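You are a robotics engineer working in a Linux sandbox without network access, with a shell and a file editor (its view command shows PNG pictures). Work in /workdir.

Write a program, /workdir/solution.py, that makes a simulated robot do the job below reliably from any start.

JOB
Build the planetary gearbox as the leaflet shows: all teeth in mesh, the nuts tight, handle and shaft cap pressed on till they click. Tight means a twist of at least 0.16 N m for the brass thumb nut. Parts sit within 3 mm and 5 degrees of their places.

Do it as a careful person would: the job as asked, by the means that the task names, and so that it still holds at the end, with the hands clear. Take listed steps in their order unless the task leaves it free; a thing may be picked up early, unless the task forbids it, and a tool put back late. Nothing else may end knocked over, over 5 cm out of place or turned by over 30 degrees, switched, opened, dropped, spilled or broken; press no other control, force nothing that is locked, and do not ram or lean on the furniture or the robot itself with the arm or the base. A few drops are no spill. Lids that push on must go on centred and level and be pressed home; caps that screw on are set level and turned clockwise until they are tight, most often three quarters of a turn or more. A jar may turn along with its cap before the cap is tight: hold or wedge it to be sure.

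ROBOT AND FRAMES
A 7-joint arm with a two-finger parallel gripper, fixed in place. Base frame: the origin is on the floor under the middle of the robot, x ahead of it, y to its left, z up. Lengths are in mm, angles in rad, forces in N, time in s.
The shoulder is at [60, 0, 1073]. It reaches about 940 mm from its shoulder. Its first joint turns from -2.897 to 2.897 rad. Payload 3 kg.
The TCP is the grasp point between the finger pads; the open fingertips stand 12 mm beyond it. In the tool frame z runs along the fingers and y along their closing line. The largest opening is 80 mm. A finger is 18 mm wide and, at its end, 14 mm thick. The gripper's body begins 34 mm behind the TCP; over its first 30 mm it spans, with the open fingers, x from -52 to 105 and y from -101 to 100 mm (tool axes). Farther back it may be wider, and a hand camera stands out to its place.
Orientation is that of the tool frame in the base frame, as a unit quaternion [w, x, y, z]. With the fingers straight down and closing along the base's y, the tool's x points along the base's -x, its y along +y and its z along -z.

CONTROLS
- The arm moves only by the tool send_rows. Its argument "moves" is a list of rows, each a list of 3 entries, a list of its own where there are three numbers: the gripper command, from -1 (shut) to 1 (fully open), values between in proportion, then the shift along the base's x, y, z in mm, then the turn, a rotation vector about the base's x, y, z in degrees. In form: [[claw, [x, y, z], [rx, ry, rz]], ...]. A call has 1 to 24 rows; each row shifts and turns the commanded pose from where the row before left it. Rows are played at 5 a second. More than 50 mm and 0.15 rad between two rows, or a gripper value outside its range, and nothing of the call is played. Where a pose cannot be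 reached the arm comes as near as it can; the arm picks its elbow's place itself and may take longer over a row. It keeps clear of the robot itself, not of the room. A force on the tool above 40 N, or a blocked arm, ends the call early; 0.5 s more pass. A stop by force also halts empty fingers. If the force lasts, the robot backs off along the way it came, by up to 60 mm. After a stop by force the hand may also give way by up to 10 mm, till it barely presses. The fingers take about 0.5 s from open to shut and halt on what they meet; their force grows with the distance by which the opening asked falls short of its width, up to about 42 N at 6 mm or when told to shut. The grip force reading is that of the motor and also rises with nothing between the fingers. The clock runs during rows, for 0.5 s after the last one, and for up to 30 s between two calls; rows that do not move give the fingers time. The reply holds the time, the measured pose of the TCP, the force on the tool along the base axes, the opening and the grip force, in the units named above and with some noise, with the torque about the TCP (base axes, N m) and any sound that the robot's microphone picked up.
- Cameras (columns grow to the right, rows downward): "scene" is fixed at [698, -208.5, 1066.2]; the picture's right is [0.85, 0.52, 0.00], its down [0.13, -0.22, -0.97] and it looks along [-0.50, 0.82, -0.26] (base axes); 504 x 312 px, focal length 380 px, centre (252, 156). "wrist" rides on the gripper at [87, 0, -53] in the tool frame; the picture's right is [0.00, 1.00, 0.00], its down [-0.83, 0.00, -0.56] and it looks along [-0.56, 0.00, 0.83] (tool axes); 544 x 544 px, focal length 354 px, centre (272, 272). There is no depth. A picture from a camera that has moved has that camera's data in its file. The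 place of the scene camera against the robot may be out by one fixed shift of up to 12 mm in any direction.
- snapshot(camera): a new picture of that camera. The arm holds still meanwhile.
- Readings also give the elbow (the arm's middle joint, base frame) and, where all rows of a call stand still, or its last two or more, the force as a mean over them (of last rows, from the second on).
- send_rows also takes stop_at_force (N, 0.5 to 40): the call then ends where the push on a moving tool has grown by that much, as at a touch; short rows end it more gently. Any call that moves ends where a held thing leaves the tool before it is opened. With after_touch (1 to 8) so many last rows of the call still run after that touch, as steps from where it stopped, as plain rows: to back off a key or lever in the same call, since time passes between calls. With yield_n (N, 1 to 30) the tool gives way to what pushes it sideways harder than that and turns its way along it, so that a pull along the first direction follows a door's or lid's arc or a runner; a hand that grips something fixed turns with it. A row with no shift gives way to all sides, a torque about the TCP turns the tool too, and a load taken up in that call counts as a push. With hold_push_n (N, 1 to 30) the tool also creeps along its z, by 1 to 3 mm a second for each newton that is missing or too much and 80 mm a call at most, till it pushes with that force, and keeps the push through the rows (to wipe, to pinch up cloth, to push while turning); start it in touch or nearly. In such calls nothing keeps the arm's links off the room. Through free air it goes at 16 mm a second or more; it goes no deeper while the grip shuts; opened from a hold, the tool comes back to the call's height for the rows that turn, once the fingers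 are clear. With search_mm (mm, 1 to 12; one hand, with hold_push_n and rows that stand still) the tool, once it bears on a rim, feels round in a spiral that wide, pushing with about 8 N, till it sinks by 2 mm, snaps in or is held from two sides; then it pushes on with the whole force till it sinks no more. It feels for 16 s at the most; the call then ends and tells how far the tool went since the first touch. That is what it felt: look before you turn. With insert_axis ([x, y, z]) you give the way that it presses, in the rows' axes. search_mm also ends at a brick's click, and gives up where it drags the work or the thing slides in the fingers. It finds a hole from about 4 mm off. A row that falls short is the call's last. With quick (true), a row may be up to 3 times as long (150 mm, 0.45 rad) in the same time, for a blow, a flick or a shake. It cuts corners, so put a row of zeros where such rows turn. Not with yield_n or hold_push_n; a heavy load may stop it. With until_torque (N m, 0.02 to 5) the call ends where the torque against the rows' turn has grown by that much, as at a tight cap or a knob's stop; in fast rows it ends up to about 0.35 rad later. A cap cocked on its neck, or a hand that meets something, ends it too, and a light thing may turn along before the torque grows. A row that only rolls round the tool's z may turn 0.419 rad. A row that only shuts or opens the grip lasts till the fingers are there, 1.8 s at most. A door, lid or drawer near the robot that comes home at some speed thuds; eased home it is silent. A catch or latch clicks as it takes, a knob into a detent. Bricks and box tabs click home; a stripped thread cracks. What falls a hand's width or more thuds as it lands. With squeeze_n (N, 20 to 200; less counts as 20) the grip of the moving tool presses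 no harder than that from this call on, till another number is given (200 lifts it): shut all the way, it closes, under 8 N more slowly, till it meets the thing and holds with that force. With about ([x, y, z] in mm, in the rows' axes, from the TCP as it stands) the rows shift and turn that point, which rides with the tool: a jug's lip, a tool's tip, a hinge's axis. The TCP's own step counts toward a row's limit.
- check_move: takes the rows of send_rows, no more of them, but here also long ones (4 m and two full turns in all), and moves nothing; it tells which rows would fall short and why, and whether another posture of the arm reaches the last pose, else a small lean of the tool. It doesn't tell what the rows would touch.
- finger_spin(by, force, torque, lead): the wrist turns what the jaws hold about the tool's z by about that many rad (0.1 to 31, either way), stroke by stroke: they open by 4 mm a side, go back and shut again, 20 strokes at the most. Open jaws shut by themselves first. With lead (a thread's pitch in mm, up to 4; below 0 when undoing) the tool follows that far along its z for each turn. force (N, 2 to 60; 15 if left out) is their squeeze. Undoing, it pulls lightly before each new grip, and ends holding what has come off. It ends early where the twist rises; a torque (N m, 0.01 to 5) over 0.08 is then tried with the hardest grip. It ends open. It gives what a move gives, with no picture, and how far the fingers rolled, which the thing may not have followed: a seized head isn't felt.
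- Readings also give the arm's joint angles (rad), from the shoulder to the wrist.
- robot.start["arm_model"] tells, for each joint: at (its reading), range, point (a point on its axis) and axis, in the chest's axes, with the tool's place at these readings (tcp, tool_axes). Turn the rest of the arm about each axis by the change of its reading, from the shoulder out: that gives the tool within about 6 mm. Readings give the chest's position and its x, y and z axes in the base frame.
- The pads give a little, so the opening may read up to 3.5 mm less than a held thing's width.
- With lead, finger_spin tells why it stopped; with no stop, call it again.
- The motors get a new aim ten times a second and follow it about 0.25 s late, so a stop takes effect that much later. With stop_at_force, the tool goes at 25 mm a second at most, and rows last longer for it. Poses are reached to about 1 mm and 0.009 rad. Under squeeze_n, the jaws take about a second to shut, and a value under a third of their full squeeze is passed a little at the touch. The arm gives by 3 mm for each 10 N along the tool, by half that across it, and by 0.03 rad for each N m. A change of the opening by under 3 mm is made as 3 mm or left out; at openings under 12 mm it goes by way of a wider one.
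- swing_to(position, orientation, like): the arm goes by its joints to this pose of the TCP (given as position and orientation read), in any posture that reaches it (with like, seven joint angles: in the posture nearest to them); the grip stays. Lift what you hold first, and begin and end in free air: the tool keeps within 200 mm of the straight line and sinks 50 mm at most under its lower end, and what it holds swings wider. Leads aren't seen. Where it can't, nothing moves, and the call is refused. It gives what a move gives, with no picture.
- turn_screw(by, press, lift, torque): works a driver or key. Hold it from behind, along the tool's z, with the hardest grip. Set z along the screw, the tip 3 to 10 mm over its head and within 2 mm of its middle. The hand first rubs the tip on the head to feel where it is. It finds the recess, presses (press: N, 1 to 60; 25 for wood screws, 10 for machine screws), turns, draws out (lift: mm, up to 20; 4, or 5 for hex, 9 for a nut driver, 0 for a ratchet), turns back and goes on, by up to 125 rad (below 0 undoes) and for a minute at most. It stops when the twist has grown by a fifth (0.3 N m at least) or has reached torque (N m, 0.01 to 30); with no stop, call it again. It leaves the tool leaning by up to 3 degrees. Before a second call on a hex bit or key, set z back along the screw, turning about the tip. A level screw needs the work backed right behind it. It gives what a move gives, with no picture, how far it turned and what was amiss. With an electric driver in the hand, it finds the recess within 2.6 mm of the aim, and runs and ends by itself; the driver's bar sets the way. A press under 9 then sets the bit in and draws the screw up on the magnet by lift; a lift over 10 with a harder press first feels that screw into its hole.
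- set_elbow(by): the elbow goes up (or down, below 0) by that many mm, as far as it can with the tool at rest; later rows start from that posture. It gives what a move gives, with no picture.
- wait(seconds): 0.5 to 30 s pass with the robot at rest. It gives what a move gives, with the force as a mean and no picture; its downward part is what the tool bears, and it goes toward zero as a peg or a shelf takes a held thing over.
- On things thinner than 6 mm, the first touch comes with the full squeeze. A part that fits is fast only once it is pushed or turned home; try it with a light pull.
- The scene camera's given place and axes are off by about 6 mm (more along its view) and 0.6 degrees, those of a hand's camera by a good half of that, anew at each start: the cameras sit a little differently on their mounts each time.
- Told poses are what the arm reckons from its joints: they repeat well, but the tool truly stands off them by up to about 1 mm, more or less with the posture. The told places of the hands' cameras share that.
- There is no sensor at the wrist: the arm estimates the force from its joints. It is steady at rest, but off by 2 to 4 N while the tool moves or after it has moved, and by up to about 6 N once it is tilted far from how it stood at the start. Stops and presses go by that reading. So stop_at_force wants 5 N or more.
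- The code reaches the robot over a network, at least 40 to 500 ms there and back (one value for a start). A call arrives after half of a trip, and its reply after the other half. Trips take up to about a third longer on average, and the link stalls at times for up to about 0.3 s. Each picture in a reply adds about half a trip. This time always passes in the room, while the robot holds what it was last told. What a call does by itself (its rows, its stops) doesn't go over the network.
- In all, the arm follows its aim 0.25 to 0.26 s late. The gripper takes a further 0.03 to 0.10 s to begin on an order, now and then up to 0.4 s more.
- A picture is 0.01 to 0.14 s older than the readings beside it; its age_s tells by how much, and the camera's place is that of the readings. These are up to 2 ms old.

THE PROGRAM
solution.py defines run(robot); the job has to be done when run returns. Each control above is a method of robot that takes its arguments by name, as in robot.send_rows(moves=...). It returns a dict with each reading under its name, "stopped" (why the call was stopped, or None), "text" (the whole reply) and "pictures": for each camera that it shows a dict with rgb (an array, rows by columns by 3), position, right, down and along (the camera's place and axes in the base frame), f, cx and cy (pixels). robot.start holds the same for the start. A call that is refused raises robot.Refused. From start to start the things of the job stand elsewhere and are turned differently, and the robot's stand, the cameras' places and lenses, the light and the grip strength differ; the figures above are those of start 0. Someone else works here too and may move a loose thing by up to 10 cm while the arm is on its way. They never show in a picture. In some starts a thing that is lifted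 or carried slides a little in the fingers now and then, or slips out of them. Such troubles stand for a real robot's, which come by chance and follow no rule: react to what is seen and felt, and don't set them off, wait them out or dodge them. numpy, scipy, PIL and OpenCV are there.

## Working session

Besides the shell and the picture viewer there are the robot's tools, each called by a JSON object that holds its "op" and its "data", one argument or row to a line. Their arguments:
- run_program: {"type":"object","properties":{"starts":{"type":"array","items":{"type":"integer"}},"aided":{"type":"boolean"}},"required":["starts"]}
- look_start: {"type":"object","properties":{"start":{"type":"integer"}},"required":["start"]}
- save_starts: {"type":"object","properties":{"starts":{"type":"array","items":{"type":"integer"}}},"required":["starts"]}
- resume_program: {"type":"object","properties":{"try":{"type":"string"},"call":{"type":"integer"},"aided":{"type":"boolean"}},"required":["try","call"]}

Start 0 reads:
clock: 0.0
position: [32.5, 432.1, 1073.2]
orientation: [0.0, 0.0, 1.0, 0.0]
force: [0.0, 0.0, 0.0]
ft_torque: [0.0, 0.0, 0.0]
finger_gap: 80.1
gripper_force: 0.1
joint angles: [1.063, -0.405, 0.534, 2.429, 0.229, 1.077, 1.45]
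elbow: [-4.9, -31.0, 1391.1]
chest position: [-0.0, -0.0, 1072.8]
chest axes: [[1.0, -0.0002, 0.0], [0.0002, 1.0, 0.0], [0.0, 0.0, 1.0]]
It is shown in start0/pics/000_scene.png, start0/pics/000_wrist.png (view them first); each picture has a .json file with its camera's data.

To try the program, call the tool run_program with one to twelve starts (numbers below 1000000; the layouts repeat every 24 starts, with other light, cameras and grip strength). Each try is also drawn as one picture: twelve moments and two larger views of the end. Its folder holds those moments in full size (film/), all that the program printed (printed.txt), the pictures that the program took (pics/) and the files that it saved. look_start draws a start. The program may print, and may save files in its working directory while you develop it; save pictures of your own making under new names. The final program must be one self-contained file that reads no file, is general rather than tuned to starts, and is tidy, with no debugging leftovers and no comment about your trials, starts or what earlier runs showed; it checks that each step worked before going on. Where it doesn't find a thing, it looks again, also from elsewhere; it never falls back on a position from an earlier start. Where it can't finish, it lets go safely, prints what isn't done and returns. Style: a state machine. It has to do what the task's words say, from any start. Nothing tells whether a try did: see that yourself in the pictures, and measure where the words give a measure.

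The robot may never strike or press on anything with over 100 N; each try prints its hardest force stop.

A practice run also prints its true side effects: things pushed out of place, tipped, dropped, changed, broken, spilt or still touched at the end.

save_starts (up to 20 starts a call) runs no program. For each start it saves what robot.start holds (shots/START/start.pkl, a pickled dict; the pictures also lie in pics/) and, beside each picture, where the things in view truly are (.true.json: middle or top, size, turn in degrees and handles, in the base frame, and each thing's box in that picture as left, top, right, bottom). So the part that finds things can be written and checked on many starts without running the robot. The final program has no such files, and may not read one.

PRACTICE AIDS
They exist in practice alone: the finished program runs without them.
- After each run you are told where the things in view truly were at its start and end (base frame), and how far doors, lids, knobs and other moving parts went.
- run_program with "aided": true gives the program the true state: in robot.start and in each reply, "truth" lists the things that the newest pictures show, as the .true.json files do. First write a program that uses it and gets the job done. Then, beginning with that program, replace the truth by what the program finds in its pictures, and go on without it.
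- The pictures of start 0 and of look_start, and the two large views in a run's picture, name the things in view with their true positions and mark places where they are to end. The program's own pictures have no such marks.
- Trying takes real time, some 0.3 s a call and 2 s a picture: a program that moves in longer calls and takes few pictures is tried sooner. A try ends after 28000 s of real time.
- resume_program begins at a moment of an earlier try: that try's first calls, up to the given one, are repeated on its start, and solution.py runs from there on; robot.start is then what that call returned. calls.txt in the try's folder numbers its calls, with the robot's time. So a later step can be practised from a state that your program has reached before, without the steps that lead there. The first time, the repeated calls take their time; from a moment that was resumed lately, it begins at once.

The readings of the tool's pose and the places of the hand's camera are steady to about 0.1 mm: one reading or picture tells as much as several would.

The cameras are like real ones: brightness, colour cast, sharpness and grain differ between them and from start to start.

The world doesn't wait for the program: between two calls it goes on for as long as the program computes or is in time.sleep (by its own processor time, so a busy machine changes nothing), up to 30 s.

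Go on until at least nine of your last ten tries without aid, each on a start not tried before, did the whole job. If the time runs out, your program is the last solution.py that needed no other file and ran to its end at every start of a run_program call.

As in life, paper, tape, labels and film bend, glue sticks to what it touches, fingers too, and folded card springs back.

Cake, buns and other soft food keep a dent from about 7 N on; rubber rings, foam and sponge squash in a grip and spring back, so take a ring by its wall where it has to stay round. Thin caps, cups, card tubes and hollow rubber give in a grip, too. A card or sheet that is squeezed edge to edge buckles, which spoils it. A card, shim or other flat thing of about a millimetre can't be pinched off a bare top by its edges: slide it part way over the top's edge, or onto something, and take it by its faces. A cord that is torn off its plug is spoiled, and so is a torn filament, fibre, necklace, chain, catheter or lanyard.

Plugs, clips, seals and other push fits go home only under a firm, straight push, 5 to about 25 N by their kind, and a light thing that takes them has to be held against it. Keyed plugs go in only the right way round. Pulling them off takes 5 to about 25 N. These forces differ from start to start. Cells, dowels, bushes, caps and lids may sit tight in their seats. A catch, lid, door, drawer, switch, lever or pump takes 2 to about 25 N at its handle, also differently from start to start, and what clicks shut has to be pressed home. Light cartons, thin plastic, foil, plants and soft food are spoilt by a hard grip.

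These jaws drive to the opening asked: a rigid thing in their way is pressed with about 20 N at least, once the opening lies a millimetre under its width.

```bash
cd /workdir; ls -laR . | head -50; cat start0/pics/*.json; nproc; free -g; python3 -c "import sys, numpy, scipy, cv2, PIL; print(sys.version, numpy.__version__, scipy.__version__, cv2.__version__, PIL.__version__)"
```

```text
.:
total 16
drwxr-xr-x  4 agent agent 4096 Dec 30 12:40 .
drwxr-xr-x 22 root  root  4096 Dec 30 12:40 ..
drwxr-xr-x  2 agent agent 4096 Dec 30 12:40 pics
drwxr-xr-x  3 agent agent 4096 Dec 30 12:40 start0

./pics:
total 8
drwxr-xr-x 2 agent agent 4096 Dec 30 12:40 .
drwxr-xr-x 4 agent agent 4096 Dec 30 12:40 ..

./start0:
total 12
drwxr-xr-x 3 agent agent 4096 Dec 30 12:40 .
drwxr-xr-x 4 agent agent 4096 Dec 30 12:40 ..
drwxr-xr-x 2 agent agent 4096 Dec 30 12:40 pics

./start0/pics:
total 684
drwxr-xr-x 2 agent agent   4096 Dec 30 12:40 .
drwxr-xr-x 3 agent agent   4096 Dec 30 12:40 ..
-rw-r--r-- 1 agent agent    196 Jan  1  1970 000_scene.json
-rw-r--r-- 1 agent agent 217423 Jan  1  1970 000_scene.png
-rw-r--r-- 1 agent agent    190 Jan  1  1970 000_wrist.json
-rw-r--r-- 1 agent agent 460515 Jan  1  1970 000_wrist.png
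{"position": [698.0, -208.5, 1066.2], "right": [0.8531, 0.5218, 0.0], "down": [0.1338, -0.2188, -0.9665], "along": [-0.5043, 0.8245, -0.2565], "f": 379.7, "cx": 252.0, "cy": 156.0, "age_s": 0.108}{"position": [-54.6, 432.3, 1126.2], "right": [0.001, 1.0, -0.0014], "down": [0.8271, 0.0, 0.5621], "along": [0.5621, -0.0017, -0.8271], "f": 354.0, "cx": 272.0, "cy": 272.0, "age_s": 0.032}2
               total        used        free      shared  buff/cache   available
Mem:               3           0           3           0           0           3
Swap:              0           0           0
3.13.15 (main, Aug  5 2026, 12:25:43) [GCC 15.3.0] 2.3.5 1.16.1 4.12.0 12.3.0
```

View /workdir/start0/pics/000_scene.png

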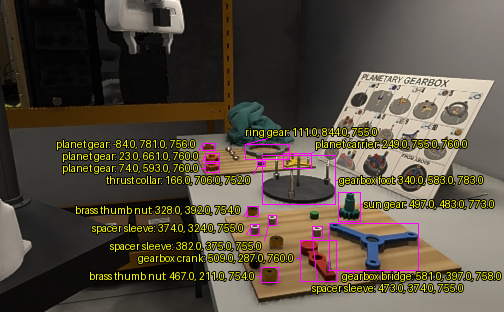

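View /workdir/start0/pics/000_wrist.png

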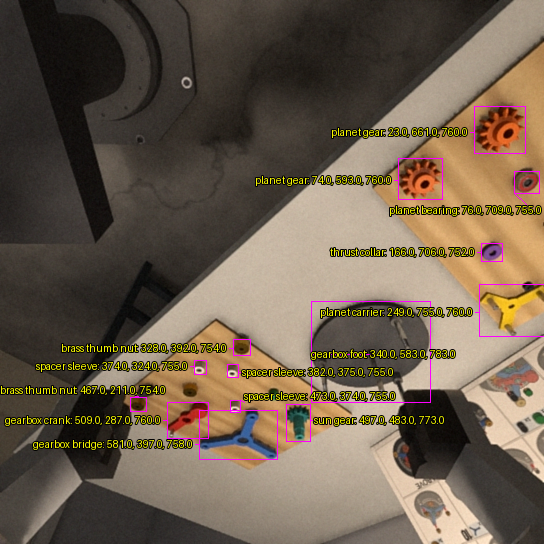

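{"op": "save_starts", "data": {
  "starts": [0,1,2,3,4,5,6,7,8,9,10,11]
}}

```text
shots/0: start.pkl, pics/000_scene.true.json, pics/000_wrist.true.json
shots/1: start.pkl, pics/000_scene.true.json, pics/000_wrist.true.json
shots/2: start.pkl, pics/000_scene.true.json, pics/000_wrist.true.json
shots/3: start.pkl, pics/000_scene.true.json, pics/000_wrist.true.json
shots/4: start.pkl, pics/000_scene.true.json, pics/000_wrist.true.json
shots/5: start.pkl, pics/000_scene.true.json, pics/000_wrist.true.json
shots/6: start.pkl, pics/000_scene.true.json, pics/000_wrist.true.json
shots/7: start.pkl, pics/000_scene.true.json, pics/000_wrist.true.json
shots/8: start.pkl, pics/000_scene.true.json, pics/000_wrist.true.json
shots/9: start.pkl, pics/000_scene.true.json, pics/000_wrist.true.json
shots/10: start.pkl, pics/000_scene.true.json, pics/000_wrist.true.json
shots/11: start.pkl, pics/000_scene.true.json, pics/000_wrist.true.json
```

```bash
cd /workdir; ls -R . | head -80
```

```text
.:
pics
shots
start0

./pics:

./shots:
0
1
10
11
2
3
4
5
6
7
8
9

./shots/0:
pics
start.pkl

./shots/0/pics:
000_scene.json
000_scene.png
000_scene.true.json
000_wrist.json
000_wrist.png
000_wrist.true.json

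./shots/1:
pics
start.pkl

./shots/1/pics:
000_scene.json
000_scene.png
000_scene.true.json
000_wrist.json
000_wrist.png
000_wrist.true.json

./shots/10:
pics
start.pkl

./shots/10/pics:
000_scene.json
000_scene.png
000_scene.true.json
000_wrist.json
000_wrist.png
000_wrist.true.json

./shots/11:
pics
start.pkl

./shots/11/pics:
000_scene.json
000_scene.png
000_scene.true.json
000_wrist.json
000_wrist.png
000_wrist.true.json

./shots/2:
pics
start.pkl

./shots/2/pics:
000_scene.json
000_scene.png
000_scene.true.json
000_wrist.json
000_wrist.png
000_wrist.true.json
```

```bash
cd /workdir; cat shots/0/pics/000_wrist.true.json; echo; cat shots/0/pics/000_scene.true.json; echo; python3 -c "
import pickle
d=pickle.load(open('shots/0/start.pkl','rb'))
for k,v in d.items():
    if k=='pictures':
        for c,p in v.items(): print(c,{a:(b if a!='rgb' else b.shape) for a,b in p.items()})
    else: print(k,':',v)
"
```

```text
{"time_s": 0.0, "things": [{"name": "gearbox foot", "centre": [340.0, 583.0, 783.0], "size": [176.0, 176.0, 86.0], "yaw": -47.0, "tilt": 0, "foot_top_z": [740.0, 826.0], "box": [311, 301, 430, 402]}, {"name": "thrust collar", "centre": [166.0, 706.0, 752.0], "size": [22.0, 21.0, 8.0], "yaw": 135.0, "tilt": 0, "foot_top_z": [748.0, 756.0], "box": [481, 243, 502, 261]}, {"name": "planet carrier", "centre": [249.0, 755.0, 760.0], "size": [84.0, 73.0, 24.0], "yaw": -18.0, "tilt": 0, "foot_top_z": [748.0, 772.0], "box": [479, 284, 544, 336]}, {"name": "ring gear", "centre": [111.0, 844.0, 755.0], "size": [150.0, 151.0, 14.0], "yaw": -43.0, "tilt": 0, "foot_top_z": [748.0, 762.0]}, {"name": "planet gear", "centre": [-84.0, 781.0, 756.0], "size": [41.0, 41.0, 24.0], "yaw": -99.0, "tilt": 14, "foot_top_z": [738.0, 775.0]}, {"name": "planet gear", "centre": [23.0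, 661.0, 760.0], "size": [41.0, 41.0, 24.0], "yaw": 8.0, "tilt": 0, "foot_top_z": [748.0, 771.0], "box": [474, 106, 525, 153]}, {"name": "planet bearing", "centre": [76.0, 709.0, 755.0], "size": [22.0, 22.0, 7.0], "yaw": -43.0, "tilt": 0, "foot_top_z": [752.0, 759.0], "box": [514, 171, 539, 193]}, {"name": "planet gear", "centre": [74.0, 593.0, 760.0], "size": [41.0, 41.0, 24.0], "yaw": 55.0, "tilt": 0, "foot_top_z": [748.0, 771.0], "box": [398, 158, 442, 199]}, {"name": "sun gear", "centre": [497.0, 483.0, 773.0], "size": [41.0, 41.0, 50.0], "yaw": -101.0, "tilt": 0, "foot_top_z": [748.0, 797.0], "box": [286, 404, 310, 441]}, {"name": "gearbox bridge", "centre": [581.0, 397.0, 758.0], "size": [150.0, 133.0, 8.0], "yaw": -45.0, "tilt": 0, "foot_top_z": [754.0, 762.0], "box": [199, 410, 277, 459]}, {"name": "spacer sleeve", "centre": [374.0, 324.0, 755.0], "size": [16.0, 16.0, 14.0], "yaw": -79.0, "tilt": 0, "foot_top_z": [748.0, 762.0], "box": [194, 360, 206, 374]}, {"name": "spacer sleeve", "centre": [382.0, 375.0, 755.0], "size": [16.0, 16.0, 14.0], "yaw": 143.0, "tilt": 0, "foot_top_z": [748.0, 762.0], "box": [227, 364, 238, 377]}, {"name": "spacer sleeve", "centre": [473.0, 374.0, 755.0], "size": [16.0, 16.0, 14.0], "yaw": -48.0, "tilt": 0, "foot_top_z": [748.0, 762.0], "box": [230, 400, 240, 412]}, {"name": "gearbox crank", "centre": [509.0, 287.0, 760.0], "size": [98.0, 29.0, 24.0], "yaw": -45.0, "tilt": 0, "foot_top_z": [748.0, 772.0], "box": [167, 402, 208, 438]}, {"name": "brass thumb nut", "centre": [328.0, 392.0, 754.0], "size": [24.0, 24.0, 13.0], "yaw": 154.0, "tilt": 0, "foot_top_z": [748.0, 761.0], "box": [233, 339, 250, 355]}, {"name": "brass thumb nut", "centre": [467.0, 211.0, 754.0], "size": [24.0, 24.0, 13.0], "yaw": 121.0, "tilt": 0, "foot_top_z": [748.0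, 761.0], "box": [130, 397, 146, 411]}]}
{"time_s": 0.0, "things": [{"name": "gearbox foot", "centre": [340.0, 583.0, 783.0], "size": [176.0, 176.0, 86.0], "yaw": -47.0, "tilt": 0, "foot_top_z": [740.0, 826.0], "box": [262, 155, 335, 204]}, {"name": "thrust collar", "centre": [166.0, 706.0, 752.0], "size": [22.0, 21.0, 8.0], "yaw": 135.0, "tilt": 0, "foot_top_z": [748.0, 756.0], "box": [257, 161, 265, 166]}, {"name": "planet carrier", "centre": [249.0, 755.0, 760.0], "size": [84.0, 73.0, 24.0], "yaw": -18.0, "tilt": 0, "foot_top_z": [748.0, 772.0], "box": [283, 153, 311, 168]}, {"name": "ring gear", "centre": [111.0, 844.0, 755.0], "size": [150.0, 151.0, 14.0], "yaw": -43.0, "tilt": 0, "foot_top_z": [748.0, 762.0], "box": [245, 144, 289, 159]}, {"name": "planet gear", "centre": [-84.0, 781.0, 756.0], "size": [41.0, 41.0, 24.0], "yaw": -99.0, "tilt": 14, "foot_top_z": [738.0, 775.0], "box": [202, 143, 215, 150]}, {"name": "planet gear", "centre": [23.0, 661.0, 760.0], "size": [41.0, 41.0, 24.0], "yaw": 8.0, "tilt": 0, "foot_top_z": [748.0, 771.0], "box": [205, 153, 219, 163]}, {"name": "planet bearing", "centre": [76.0, 709.0, 755.0], "size": [22.0, 22.0, 7.0], "yaw": -43.0, "tilt": 0, "foot_top_z": [752.0, 759.0]}, {"name": "planet gear", "centre": [74.0, 593.0, 760.0], "size": [41.0, 41.0, 24.0], "yaw": 55.0, "tilt": 0, "foot_top_z": [748.0, 771.0], "box": [205, 161, 219, 172]}, {"name": "sun gear", "centre": [497.0, 483.0, 773.0], "size": [41.0, 41.0, 50.0], "yaw": -101.0, "tilt": 0, "foot_top_z": [748.0, 797.0], "box": [338, 192, 360, 221]}, {"name": "gearbox bridge", "centre": [581.0, 397.0, 758.0], "size": [150.0, 133.0, 8.0], "yaw": -45.0, "tilt": 0, "foot_top_z": [754.0, 762.0], "box": [329, 223, 418, 270]}, {"name": "spacer sleeve", "centre": [374.0, 324.0, 755.0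], "size": [16.0, 16.0, 14.0], "yaw": -79.0, "tilt": 0, "foot_top_z": [748.0, 762.0], "box": [250, 224, 259, 235]}, {"name": "spacer sleeve", "centre": [382.0, 375.0, 755.0], "size": [16.0, 16.0, 14.0], "yaw": 143.0, "tilt": 0, "foot_top_z": [748.0, 762.0], "box": [268, 215, 276, 225]}, {"name": "spacer sleeve", "centre": [473.0, 374.0, 755.0], "size": [16.0, 16.0, 14.0], "yaw": -48.0, "tilt": 0, "foot_top_z": [748.0, 762.0], "box": [312, 226, 322, 237]}, {"name": "gearbox crank", "centre": [509.0, 287.0, 760.0], "size": [98.0, 29.0, 24.0], "yaw": -45.0, "tilt": 0, "foot_top_z": [748.0, 772.0], "box": [300, 240, 336, 281]}, {"name": "brass thumb nut", "centre": [328.0, 392.0, 754.0], "size": [24.0, 24.0, 13.0], "yaw": 154.0, "tilt": 0, "foot_top_z": [748.0, 761.0], "box": [247, 206, 258, 216]}, {"name": "brass thumb nut", "centre": [467.0, 211.0, 754.0], "size": [24.0, 24.0, 13.0], "yaw": 121.0, "tilt": 0, "foot_top_z": [748.0, 761.0], "box": [261, 267, 278, 282]}]}
stopped : None
text : clock: 0.0
position: [32.5, 432.1, 1073.2]
orientation: [0.0, 0.0, 1.0, 0.0]
force: [0.0, 0.0, 0.0]
ft_torque: [0.0, 0.0, 0.0]
finger_gap: 80.1
gripper_force: 0.1
joint angles: [1.063, -0.405, 0.534, 2.429, 0.229, 1.077, 1.45]
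elbow: [-4.9, -31.0, 1391.1]
chest position: [-0.0, -0.0, 1072.8]
chest axes: [[1.0, -0.0002, 0.0], [0.0002, 1.0, 0.0], [0.0, 0.0, 1.0]]
clock : 0.0
position : [32.5, 432.1, 1073.2]
orientation : [0.0, 0.0, 1.0, 0.0]
force : [0.0, 0.0, 0.0]
ft_torque : [0.0, 0.0, 0.0]
finger_gap : 80.1
gripper_force : 0.1
joint angles : [1.063, -0.405, 0.534, 2.429, 0.229, 1.077, 1.45]
elbow : [-4.9, -31.0, 1391.1]
chest position : [-0.0, -0.0, 1072.8]
chest axes : [[1.0, -0.0002, 0.0], [0.0002, 1.0, 0.0], [0.0, 0.0, 1.0]]
scene {'position': array([ 698. , -208.5, 1066.2]), 'right': array([0.8531, 0.5218, 0.    ]), 'down': array([ 0.1338, -0.2188, -0.9665]), 'along': array([-0.5043,  0.8245, -0.2565]), 'f': 379.7, 'cx': 252.0, 'cy': 156.0, 'age_s': 0.108, 'rgb': (312, 504, 3)}
wrist {'position': array([ -54.6,  432.3, 1126.2]), 'right': array([ 0.001 ,  1.    , -0.0014]), 'down': array([0.8271, 0.    , 0.5621]), 'along': array([ 0.5621, -0.0017, -0.8271]), 'f': 354.0, 'cx': 272.0, 'cy': 272.0, 'age_s': 0.032, 'rgb': (544, 544, 3)}
arm_model : {'at': [1.06203, -0.40404, 0.53355, 2.42897, 0.22829, 1.07634, 1.44985], 'range': [[-2.86234, 2.86234], [-1.72788, 1.72788], [-2.86234, 2.86234], [0.10472, 3.03687], [-2.86234, 2.86234], [-0.57596, 3.12414], [-3.64774, 2.07694]], 'point': [[60.0, 0.0, 0.0], [60.0, 0.0, 0.0], [-0.5, -108.5, 290.6], [-5.3, -31.0, 318.5], [21.6, 344.6, 207.1], [21.6, 344.6, 207.1], [32.3, 432.0, 100.1]], 'axis': [[0.0, 0.0, 1.0], [-0.8734, 0.4871, 0.0], [-0.1915, -0.3434, 0.9195], [-0.9797, 0.0109, -0.2], [0.1066, 0.8739, -0.4744], [-0.9927, 0.1206, -0.0008], [0.0008, 0.0001, -1.0]], 'slides': [False, False, False, False, False, False, False], 'tcp': [32.4, 432.0, 0.1], 'tool_axes': [[-1.0, 0.0, -0.0008], [0.0, 1.0, 0.0001], [0.0008, 0.0001, -1.0]]}
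```

```bash
cd /workdir; python3 -c "
import json,glob
for s in range(12):
    print('== start',s)
    seen={}
    for c in ('wrist','scene'):
        for t in json.load(open(f'shots/{s}/pics/000_{c}.true.json'))['things']:
            seen[(t['name'],tuple(t['centre']))]=t
    for t in sorted(seen.values(),key=lambda t:t['name']): print('  ',t['name'],t['centre'],t['size'],t['yaw'],t['tilt'],t['foot_top_z'],{k:v for k,v in t.items() if k not in ('name','centre','size','yaw','tilt','foot_top_z','box')} or '')
" | head -150
python3 -c "
from PIL import Image
W=Image.new('RGB',(504*3,312*4))
for s in range(12):
    W.paste(Image.open(f'/workdir/shots/{s}/pics/000_scene.png'),((s%3)*504,(s//3)*312))
W.save('/workdir/pics/scenes.png')
W=Image.new('RGB',(544*4,544*3))
for s in range(12):
    W.paste(Image.open(f'/workdir/shots/{s}/pics/000_wrist.png'),((s%4)*544,(s//4)*544))
W.save('/workdir/pics/wrists.png')
"
```

```text
== start 0
   brass thumb nut [328.0, 392.0, 754.0] [24.0, 24.0, 13.0] 154.0 0 [748.0, 761.0] 
   brass thumb nut [467.0, 211.0, 754.0] [24.0, 24.0, 13.0] 121.0 0 [748.0, 761.0] 
   gearbox bridge [581.0, 397.0, 758.0] [150.0, 133.0, 8.0] -45.0 0 [754.0, 762.0] 
   gearbox crank [509.0, 287.0, 760.0] [98.0, 29.0, 24.0] -45.0 0 [748.0, 772.0] 
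   gearbox foot [340.0, 583.0, 783.0] [176.0, 176.0, 86.0] -47.0 0 [740.0, 826.0] 
   planet bearing [76.0, 709.0, 755.0] [22.0, 22.0, 7.0] -43.0 0 [752.0, 759.0] 
   planet carrier [249.0, 755.0, 760.0] [84.0, 73.0, 24.0] -18.0 0 [748.0, 772.0] 
   planet gear [-84.0, 781.0, 756.0] [41.0, 41.0, 24.0] -99.0 14 [738.0, 775.0] 
   planet gear [23.0, 661.0, 760.0] [41.0, 41.0, 24.0] 8.0 0 [748.0, 771.0] 
   planet gear [74.0, 593.0, 760.0] [41.0, 41.0, 24.0] 55.0 0 [748.0, 771.0] 
   ring gear [111.0, 844.0, 755.0] [150.0, 151.0, 14.0] -43.0 0 [748.0, 762.0] 
   spacer sleeve [374.0, 324.0, 755.0] [16.0, 16.0, 14.0] -79.0 0 [748.0, 762.0] 
   spacer sleeve [382.0, 375.0, 755.0] [16.0, 16.0, 14.0] 143.0 0 [748.0, 762.0] 
   spacer sleeve [473.0, 374.0, 755.0] [16.0, 16.0, 14.0] -48.0 0 [748.0, 762.0] 
   sun gear [497.0, 483.0, 773.0] [41.0, 41.0, 50.0] -101.0 0 [748.0, 797.0] 
   thrust collar [166.0, 706.0, 752.0] [22.0, 21.0, 8.0] 135.0 0 [748.0, 756.0] 
== start 1
   gearbox bridge [661.0, 333.0, 758.0] [150.0, 133.0, 8.0] -45.0 0 [754.0, 762.0] 
   gearbox crank [589.0, 224.0, 760.0] [98.0, 29.0, 24.0] -45.0 0 [748.0, 772.0] 
   gearbox foot [412.0, 503.0, 783.0] [176.0, 176.0, 86.0] 132.0 0 [740.0, 826.0] 
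   planet bearing [72.0, 716.0, 755.0] [22.0, 22.0, 7.0] -40.0 0 [752.0, 759.0] 
   planet bearing [114.0, 680.0, 755.0] [22.0, 22.0, 7.0] -40.0 0 [752.0, 759.0] 
   planet bearing [156.0, 645.0, 755.0] [22.0, 22.0, 7.0] -40.0 0 [752.0, 759.0] 
   planet carrier [300.0, 723.0, 766.0] [84.0, 73.0, 24.0] 140.0 0 [754.0, 778.0] 
   planet gear [14.0, 666.0, 760.0] [41.0, 41.0, 24.0] -46.0 0 [748.0, 771.0] 
   planet gear [91.0, 615.0, 760.0] [41.0, 41.0, 24.0] -40.0 0 [748.0, 771.0] 
   planet gear [170.0, 508.0, 760.0] [41.0, 41.0, 24.0] 8.0 0 [748.0, 771.0] 
   ring gear [183.0, 781.0, 755.0] [150.0, 151.0, 14.0] -40.0 0 [748.0, 762.0] 
   spacer sleeve [515.0, 433.0, 755.0] [16.0, 16.0, 14.0] -32.0 0 [748.0, 762.0] 
   spacer sleeve [444.0, 341.0, 755.0] [16.0, 16.0, 14.0] -45.0 0 [748.0, 762.0] 
   spacer sleeve [476.0, 296.0, 755.0] [16.0, 16.0, 14.0] -17.0 0 [748.0, 762.0] 
   sun gear [596.0, 467.0, 773.0] [41.0, 41.0, 50.0] -92.0 0 [748.0, 797.0] 
   thrust collar [234.0, 615.0, 752.0] [22.0, 21.0, 8.0] -61.0 0 [748.0, 756.0] 
== start 2
   brass thumb nut [492.0, 14.0, 754.0] [24.0, 24.0, 13.0] -105.0 0 [748.0, 761.0] 
   gearbox bridge [708.0, -78.0, 758.0] [150.0, 133.0, 8.0] -90.0 0 [754.0, 762.0] 
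   gearbox crank [575.0, -73.0, 760.0] [98.0, 29.0, 24.0] -66.0 0 [748.0, 772.0] 
   gearbox foot [656.0, 245.0, 783.0] [176.0, 176.0, 86.0] -97.0 0 [740.0, 826.0] 
   planet bearing [557.0, 552.0, 755.0] [22.0, 22.0, 7.0] -91.0 0 [752.0, 759.0] 
   planet bearing [555.0, 497.0, 755.0] [22.0, 22.0, 7.0] -91.0 0 [752.0, 759.0] 
   planet carrier [725.0, 431.0, 760.0] [84.0, 73.0, 24.0] 1.0 0 [748.0, 772.0] 
   planet gear [493.0, 604.0, 760.0] [41.0, 41.0, 24.0] -91.0 0 [748.0, 771.0] 
   planet gear [491.0, 529.0, 760.0] [41.0, 41.0, 24.0] -91.0 0 [748.0, 771.0] 
   planet gear [486.0, 437.0, 760.0] [41.0, 41.0, 24.0] -37.0 0 [748.0, 771.0] 
   ring gear [679.0, 561.0, 755.0] [150.0, 151.0, 14.0] -91.0 0 [748.0, 762.0] 
   spacer sleeve [544.0, -148.0, 755.0] [16.0, 16.0, 14.0] 116.0 0 [748.0, 762.0] 
   spacer sleeve [600.0, -147.0, 755.0] [16.0, 16.0, 14.0] 27.0 0 [748.0, 762.0] 
   spacer sleeve [642.0, 72.0, 755.0] [16.0, 16.0, 14.0] 43.0 0 [748.0, 762.0] 
   sun gear [709.0, 51.0, 773.0] [41.0, 41.0, 50.0] 83.0 0 [748.0, 797.0] 
   thrust collar [607.0, 454.0, 752.0] [22.0, 21.0, 8.0] -3.0 0 [748.0, 756.0] 
== start 3
   gearbox bridge [731.0, 402.0, 758.0] [150.0, 133.0, 8.0] -41.0 0 [754.0, 762.0] 
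   gearbox crank [668.0, 287.0, 760.0] [98.0, 29.0, 24.0] -41.0 0 [748.0, 772.0] 
   gearbox foot [491.0, 598.0, 783.0] [176.0, 176.0, 86.0] 53.0 0 [740.0, 826.0] 
   planet bearing [158.0, 780.0, 755.0] [22.0, 22.0, 7.0] -45.0 0 [752.0, 759.0] 
   planet bearing [197.0, 741.0, 755.0] [22.0, 22.0, 7.0] -45.0 0 [752.0, 759.0] 
   planet bearing [235.0, 702.0, 755.0] [22.0, 22.0, 7.0] -45.0 0 [752.0, 759.0] 
   planet carrier [368.0, 705.0, 760.0] [84.0, 73.0, 24.0] 122.0 0 [748.0, 772.0] 
   planet gear [91.0, 747.0, 760.0] [41.0, 41.0, 24.0] -19.0 0 [748.0, 771.0] 
   planet gear [168.0, 677.0, 760.0] [41.0, 41.0, 24.0] -45.0 0 [748.0, 771.0] 
   planet gear [221.0, 624.0, 760.0] [41.0, 41.0, 24.0] -45.0 0 [748.0, 771.0] 
   ring gear [256.0, 844.0, 755.0] [150.0, 151.0, 14.0] 145.0 0 [748.0, 762.0] 
   spacer sleeve [552.0, 335.0, 755.0] [16.0, 16.0, 14.0] -135.0 0 [748.0, 762.0] 
   spacer sleeve [591.0, 459.0, 755.0] [16.0, 16.0, 14.0] 74.0 0 [748.0, 762.0] 
   spacer sleeve [497.0, 394.0, 755.0] [16.0, 16.0, 14.0] 125.0 0 [748.0, 762.0] 
   sun gear [675.0, 543.0, 773.0] [41.0, 41.0, 50.0] 140.0 0 [748.0, 797.0] 
   thrust collar [248.0, 583.0, 752.0] [22.0, 21.0, 8.0] 166.0 0 [748.0, 756.0] 
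== start 4
   gearbox bridge [670.0, 336.0, 758.0] [150.0, 133.0, 8.0] -45.0 0 [754.0, 762.0] 
   gearbox crank [395.0, 312.0, 760.0] [98.0, 29.0, 24.0] 179.0 0 [748.0, 772.0] 
   gearbox foot [402.0, 515.0, 783.0] [176.0, 176.0, 86.0] -45.0 0 [740.0, 826.0] 
   planet bearing [87.0, 709.0, 755.0] [22.0, 22.0, 7.0] -45.0 0 [752.0, 759.0] 
   planet bearing [126.0, 670.0, 755.0] [22.0, 22.0, 7.0] -45.0 0 [752.0, 759.0] 
   planet bearing [165.0, 631.0, 755.0] [22.0, 22.0, 7.0] -45.0 0 [752.0, 759.0] 
   planet carrier [291.0, 628.0, 760.0] [84.0, 73.0, 24.0] -106.0 0 [748.0, 772.0] 
   planet gear [45.0, 660.0, 760.0] [41.0, 41.0, 24.0] -45.0 0 [748.0, 771.0] 
   planet gear [98.0, 607.0, 760.0] [41.0, 41.0, 24.0] -45.0 0 [748.0, 771.0] 
   planet gear [165.0, 524.0, 760.0] [41.0, 41.0, 24.0] -93.0 0 [748.0, 771.0] 
   ring gear [203.0, 765.0, 755.0] [150.0, 151.0, 14.0] -45.0 0 [748.0, 762.0] 
   spacer sleeve [496.0, 388.0, 755.0] [16.0, 16.0, 14.0] -122.0 0 [748.0, 762.0] 
   spacer sleeve [558.0, 250.0, 755.0] [16.0, 16.0, 14.0] -48.0 0 [748.0, 762.0] 
   spacer sleeve [534.0, 354.0, 755.0] [16.0, 16.0, 14.0] 56.0 0 [748.0, 762.0] 
   sun gear [575.0, 417.0, 773.0] [41.0, 41.0, 50.0] 10.0 0 [748.0, 797.0] 
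   thrust collar [134.0, 571.0, 752.0] [22.0, 21.0, 8.0] -155.0 0 [748.0, 756.0] 
== start 5
   brass thumb nut [475.0, 265.0, 754.0] [24.0, 24.0, 13.0] -52.0 0 [748.0, 761.0] 
   gearbox bridge [616.0, 362.0, 758.0] [150.0, 133.0, 8.0] -45.0 0 [754.0, 762.0] 
   gearbox crank [545.0, 252.0, 760.0] [98.0, 29.0, 24.0] -45.0 0 [748.0, 772.0] 
   gearbox foot [399.0, 561.0, 783.0] [176.0, 176.0, 86.0] 144.0 0 [740.0, 826.0] 
   planet bearing [91.0, 706.0, 755.0] [22.0, 22.0, 7.0] -45.0 0 [752.0, 759.0] 
   planet bearing [130.0, 667.0, 755.0] [22.0, 22.0, 7.0] -45.0 0 [752.0, 759.0] 
   planet carrier [280.0, 732.0, 766.0] [84.0, 73.0, 24.0] 135.0 0 [754.0, 778.0] 
   planet gear [-23.0, 759.0, 752.0] [41.0, 41.0, 24.0] 148.0 0 [740.0, 763.0] 
   planet gear [62.0, 642.0, 760.0] [41.0, 41.0, 24.0] -45.0 0 [748.0, 771.0] 
   planet gear [96.0, 581.0, 760.0] [41.0, 41.0, 24.0] 87.0 0 [748.0, 771.0] 
   ring gear [168.0, 800.0, 755.0] [150.0, 151.0, 14.0] -45.0 0 [748.0, 762.0] 
   spacer sleeve [436.0, 416.0, 755.0] [16.0, 16.0, 14.0] 137.0 0 [748.0, 762.0] 
   spacer sleeve [474.0, 208.0, 755.0] [16.0, 16.0, 14.0] -87.0 0 [748.0, 762.0] 
   spacer sleeve [512.0, 400.0, 755.0] [16.0, 16.0, 14.0] 77.0 0 [748.0, 762.0] 
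   sun gear [576.0, 486.0, 773.0] [41.0, 41.0, 50.0] 151.0 0 [748.0, 797.0] 
   thrust collar [210.0, 695.0, 752.0] [22.0, 21.0, 8.0] -39.0 0 [748.0, 756.0] 
== start 6
   gearbox bridge [616.0, 291.0, 758.0] [150.0, 133.0, 8.0] -45.0 0 [754.0, 762.0] 
   gearbox crank [544.0, 181.0, 760.0] [98.0, 29.0, 24.0] -45.0 0 [748.0, 772.0] 
   gearbox foot [366.0, 479.0, 783.0] [176.0, 176.0, 86.0] -45.0 0 [740.0, 826.0] 
   planet bearing [52.0, 674.0, 755.0] [22.0, 22.0, 7.0] -45.0 0 [752.0, 759.0] 
   planet bearing [91.0, 635.0, 755.0] [22.0, 22.0, 7.0] -45.0 0 [752.0, 759.0] 
   planet bearing [129.0, 596.0, 755.0] [22.0, 22.0, 7.0] -45.0 0 [752.0, 759.0] 
   planet carrier [243.0, 617.0, 760.0] [84.0, 73.0, 24.0] 161.0 0 [748.0, 772.0] 
   planet gear [-11.0, 715.0, 752.0] [41.0, 41.0, 24.0] 173.0 0 [740.0, 763.0] 
   planet gear [1.0, 585.0, 760.0] [41.0, 41.0, 24.0] 119.0 0 [748.0, 771.0] 
   planet gear [102.0, 498.0, 760.0] [41.0, 41.0, 24.0] 141.0 0 [748.0, 771.0] 
   ring gear [142.0, 763.0, 755.0] [150.0, 151.0, 14.0] 37.0 0 [748.0, 762.0] 
   spacer sleeve [420.0, 273.0, 755.0] [16.0, 16.0, 14.0] -29.0 0 [748.0, 762.0] 
   spacer sleeve [447.0, 355.0, 755.0] [16.0, 16.0, 14.0] 116.0 0 [748.0, 762.0] 
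   spacer sleeve [434.0, 313.0, 755.0] [16.0, 16.0, 14.0] 120.0 0 [748.0, 762.0] 
   sun gear [526.0, 385.0, 773.0] [41.0, 41.0, 50.0] 24.0 0 [748.0, 797.0] 
   thrust collar [194.0, 537.0, 752.0] [22.0, 21.0, 8.0] -116.0 0 [748.0, 756.0] 
== start 7
   brass thumb nut [495.0, 410.0, 754.0] [24.0, 24.0, 13.0] -139.0 0 [748.0, 761.0] 
   brass thumb nut [535.0, 433.0, 754.0] [24.0, 24.0, 13.0] -77.0 0 [748.0, 761.0] 
   gearbox bridge [652.0, 397.0, 758.0] [150.0, 133.0, 8.0] -45.0 0 [754.0, 762.0] 
   gearbox crank [596.0, 307.0, 760.0] [98.0, 29.0, 24.0] 140.0 0 [748.0, 772.0] 
   gearbox foot [418.0, 595.0, 783.0] [176.0, 176.0, 86.0] -39.0 0 [740.0, 826.0] 
   planet bearing [142.0, 705.0, 755.0] [22.0, 22.0, 7.0] -37.0 0 [752.0, 759.0] 
   planet carrier [281.0, 753.0, 760.0] [84.0, 73.0, 24.0] -69.0 0 [748.0, 772.0] 
   planet gear [-8.0, 771.0, 757.0] [41.0, 41.0, 24.0] 72.0 18 [738.0, 777.0] 
   planet gear [79.0, 671.0, 760.0] [41.0, 41.0, 24.0] -37.0 0 [748.0, 771.0] 
   planet gear [139.0, 626.0, 760.0] [41.0, 41.0, 24.0] -37.0 0 [748.0, 771.0] 
   ring gear [162.0, 842.0, 755.0] [150.0, 151.0, 14.0] -37.0 0 [748.0, 762.0] 
   spacer sleeve [411.0, 357.0, 755.0] [16.0, 16.0, 14.0] -53.0 0 [748.0, 762.0] 
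   spacer sleeve [488.0, 464.0, 755.0] [16.0, 16.0, 14.0] 118.0 0 [748.0, 762.0] 
   spacer sleeve [520.0, 354.0, 755.0] [16.0, 16.0, 14.0] -45.0 0 [748.0, 762.0] 
   sun gear [576.0, 547.0, 773.0] [41.0, 41.0, 50.0] -177.0 0 [748.0, 797.0] 
   thrust collar [225.0, 663.0, 752.0] [22.0, 21.0, 8.0] -176.0 0 [748.0, 756.0] 
== start 8
   gearbox bridge [652.0, 255.0, 758.0] [150.0, 133.0, 8.0] -45.0 0 [754.0, 762.0] 
   gearbox crank [586.0, 112.0, 760.0] [98.0, 29.0, 24.0] -39.0 0 [748.0, 772.0] 
   gearbox foot [381.0, 433.0, 783.0] [176.0, 176.0, 86.0] 120.0 0 [740.0, 826.0] 
   planet bearing [87.0, 638.0, 755.0] [22.0, 22.0, 7.0] -45.0 0 [752.0, 759.0] 
   planet bearing [126.0, 600.0, 755.0] [22.0, 22.0, 7.0] -45.0 0 [752.0, 759.0] 
   planet bearing [165.0, 561.0, 755.0] [22.0, 22.0, 7.0] -45.0 0 [752.0, 759.0] 
   planet carrier [283.0, 579.0, 760.0] [84.0, 73.0, 24.0] -48.0 0 [748.0, 772.0] 
   planet gear [32.0, 679.0, 752.0] [41.0, 41.0, 24.0] -146.0 0 [740.0, 763.0] 
   planet gear [74.0, 511.0, 760.0] [41.0, 41.0, 24.0] -75.0 0 [748.0, 771.0] 
   planet gear [183.0, 494.0, 760.0] [41.0, 41.0, 24.0] 70.0 0 [748.0, 771.0] 
   ring gear [203.0, 694.0, 755.0] [150.0, 151.0, 14.0] -45.0 0 [748.0, 762.0] 
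   spacer sleeve [466.0, 218.0, 755.0] [16.0, 16.0, 14.0] 163.0 0 [748.0, 762.0] 
   spacer sleeve [458.0, 299.0, 755.0] [16.0, 16.0, 14.0] -54.0 0 [748.0, 762.0] 
```

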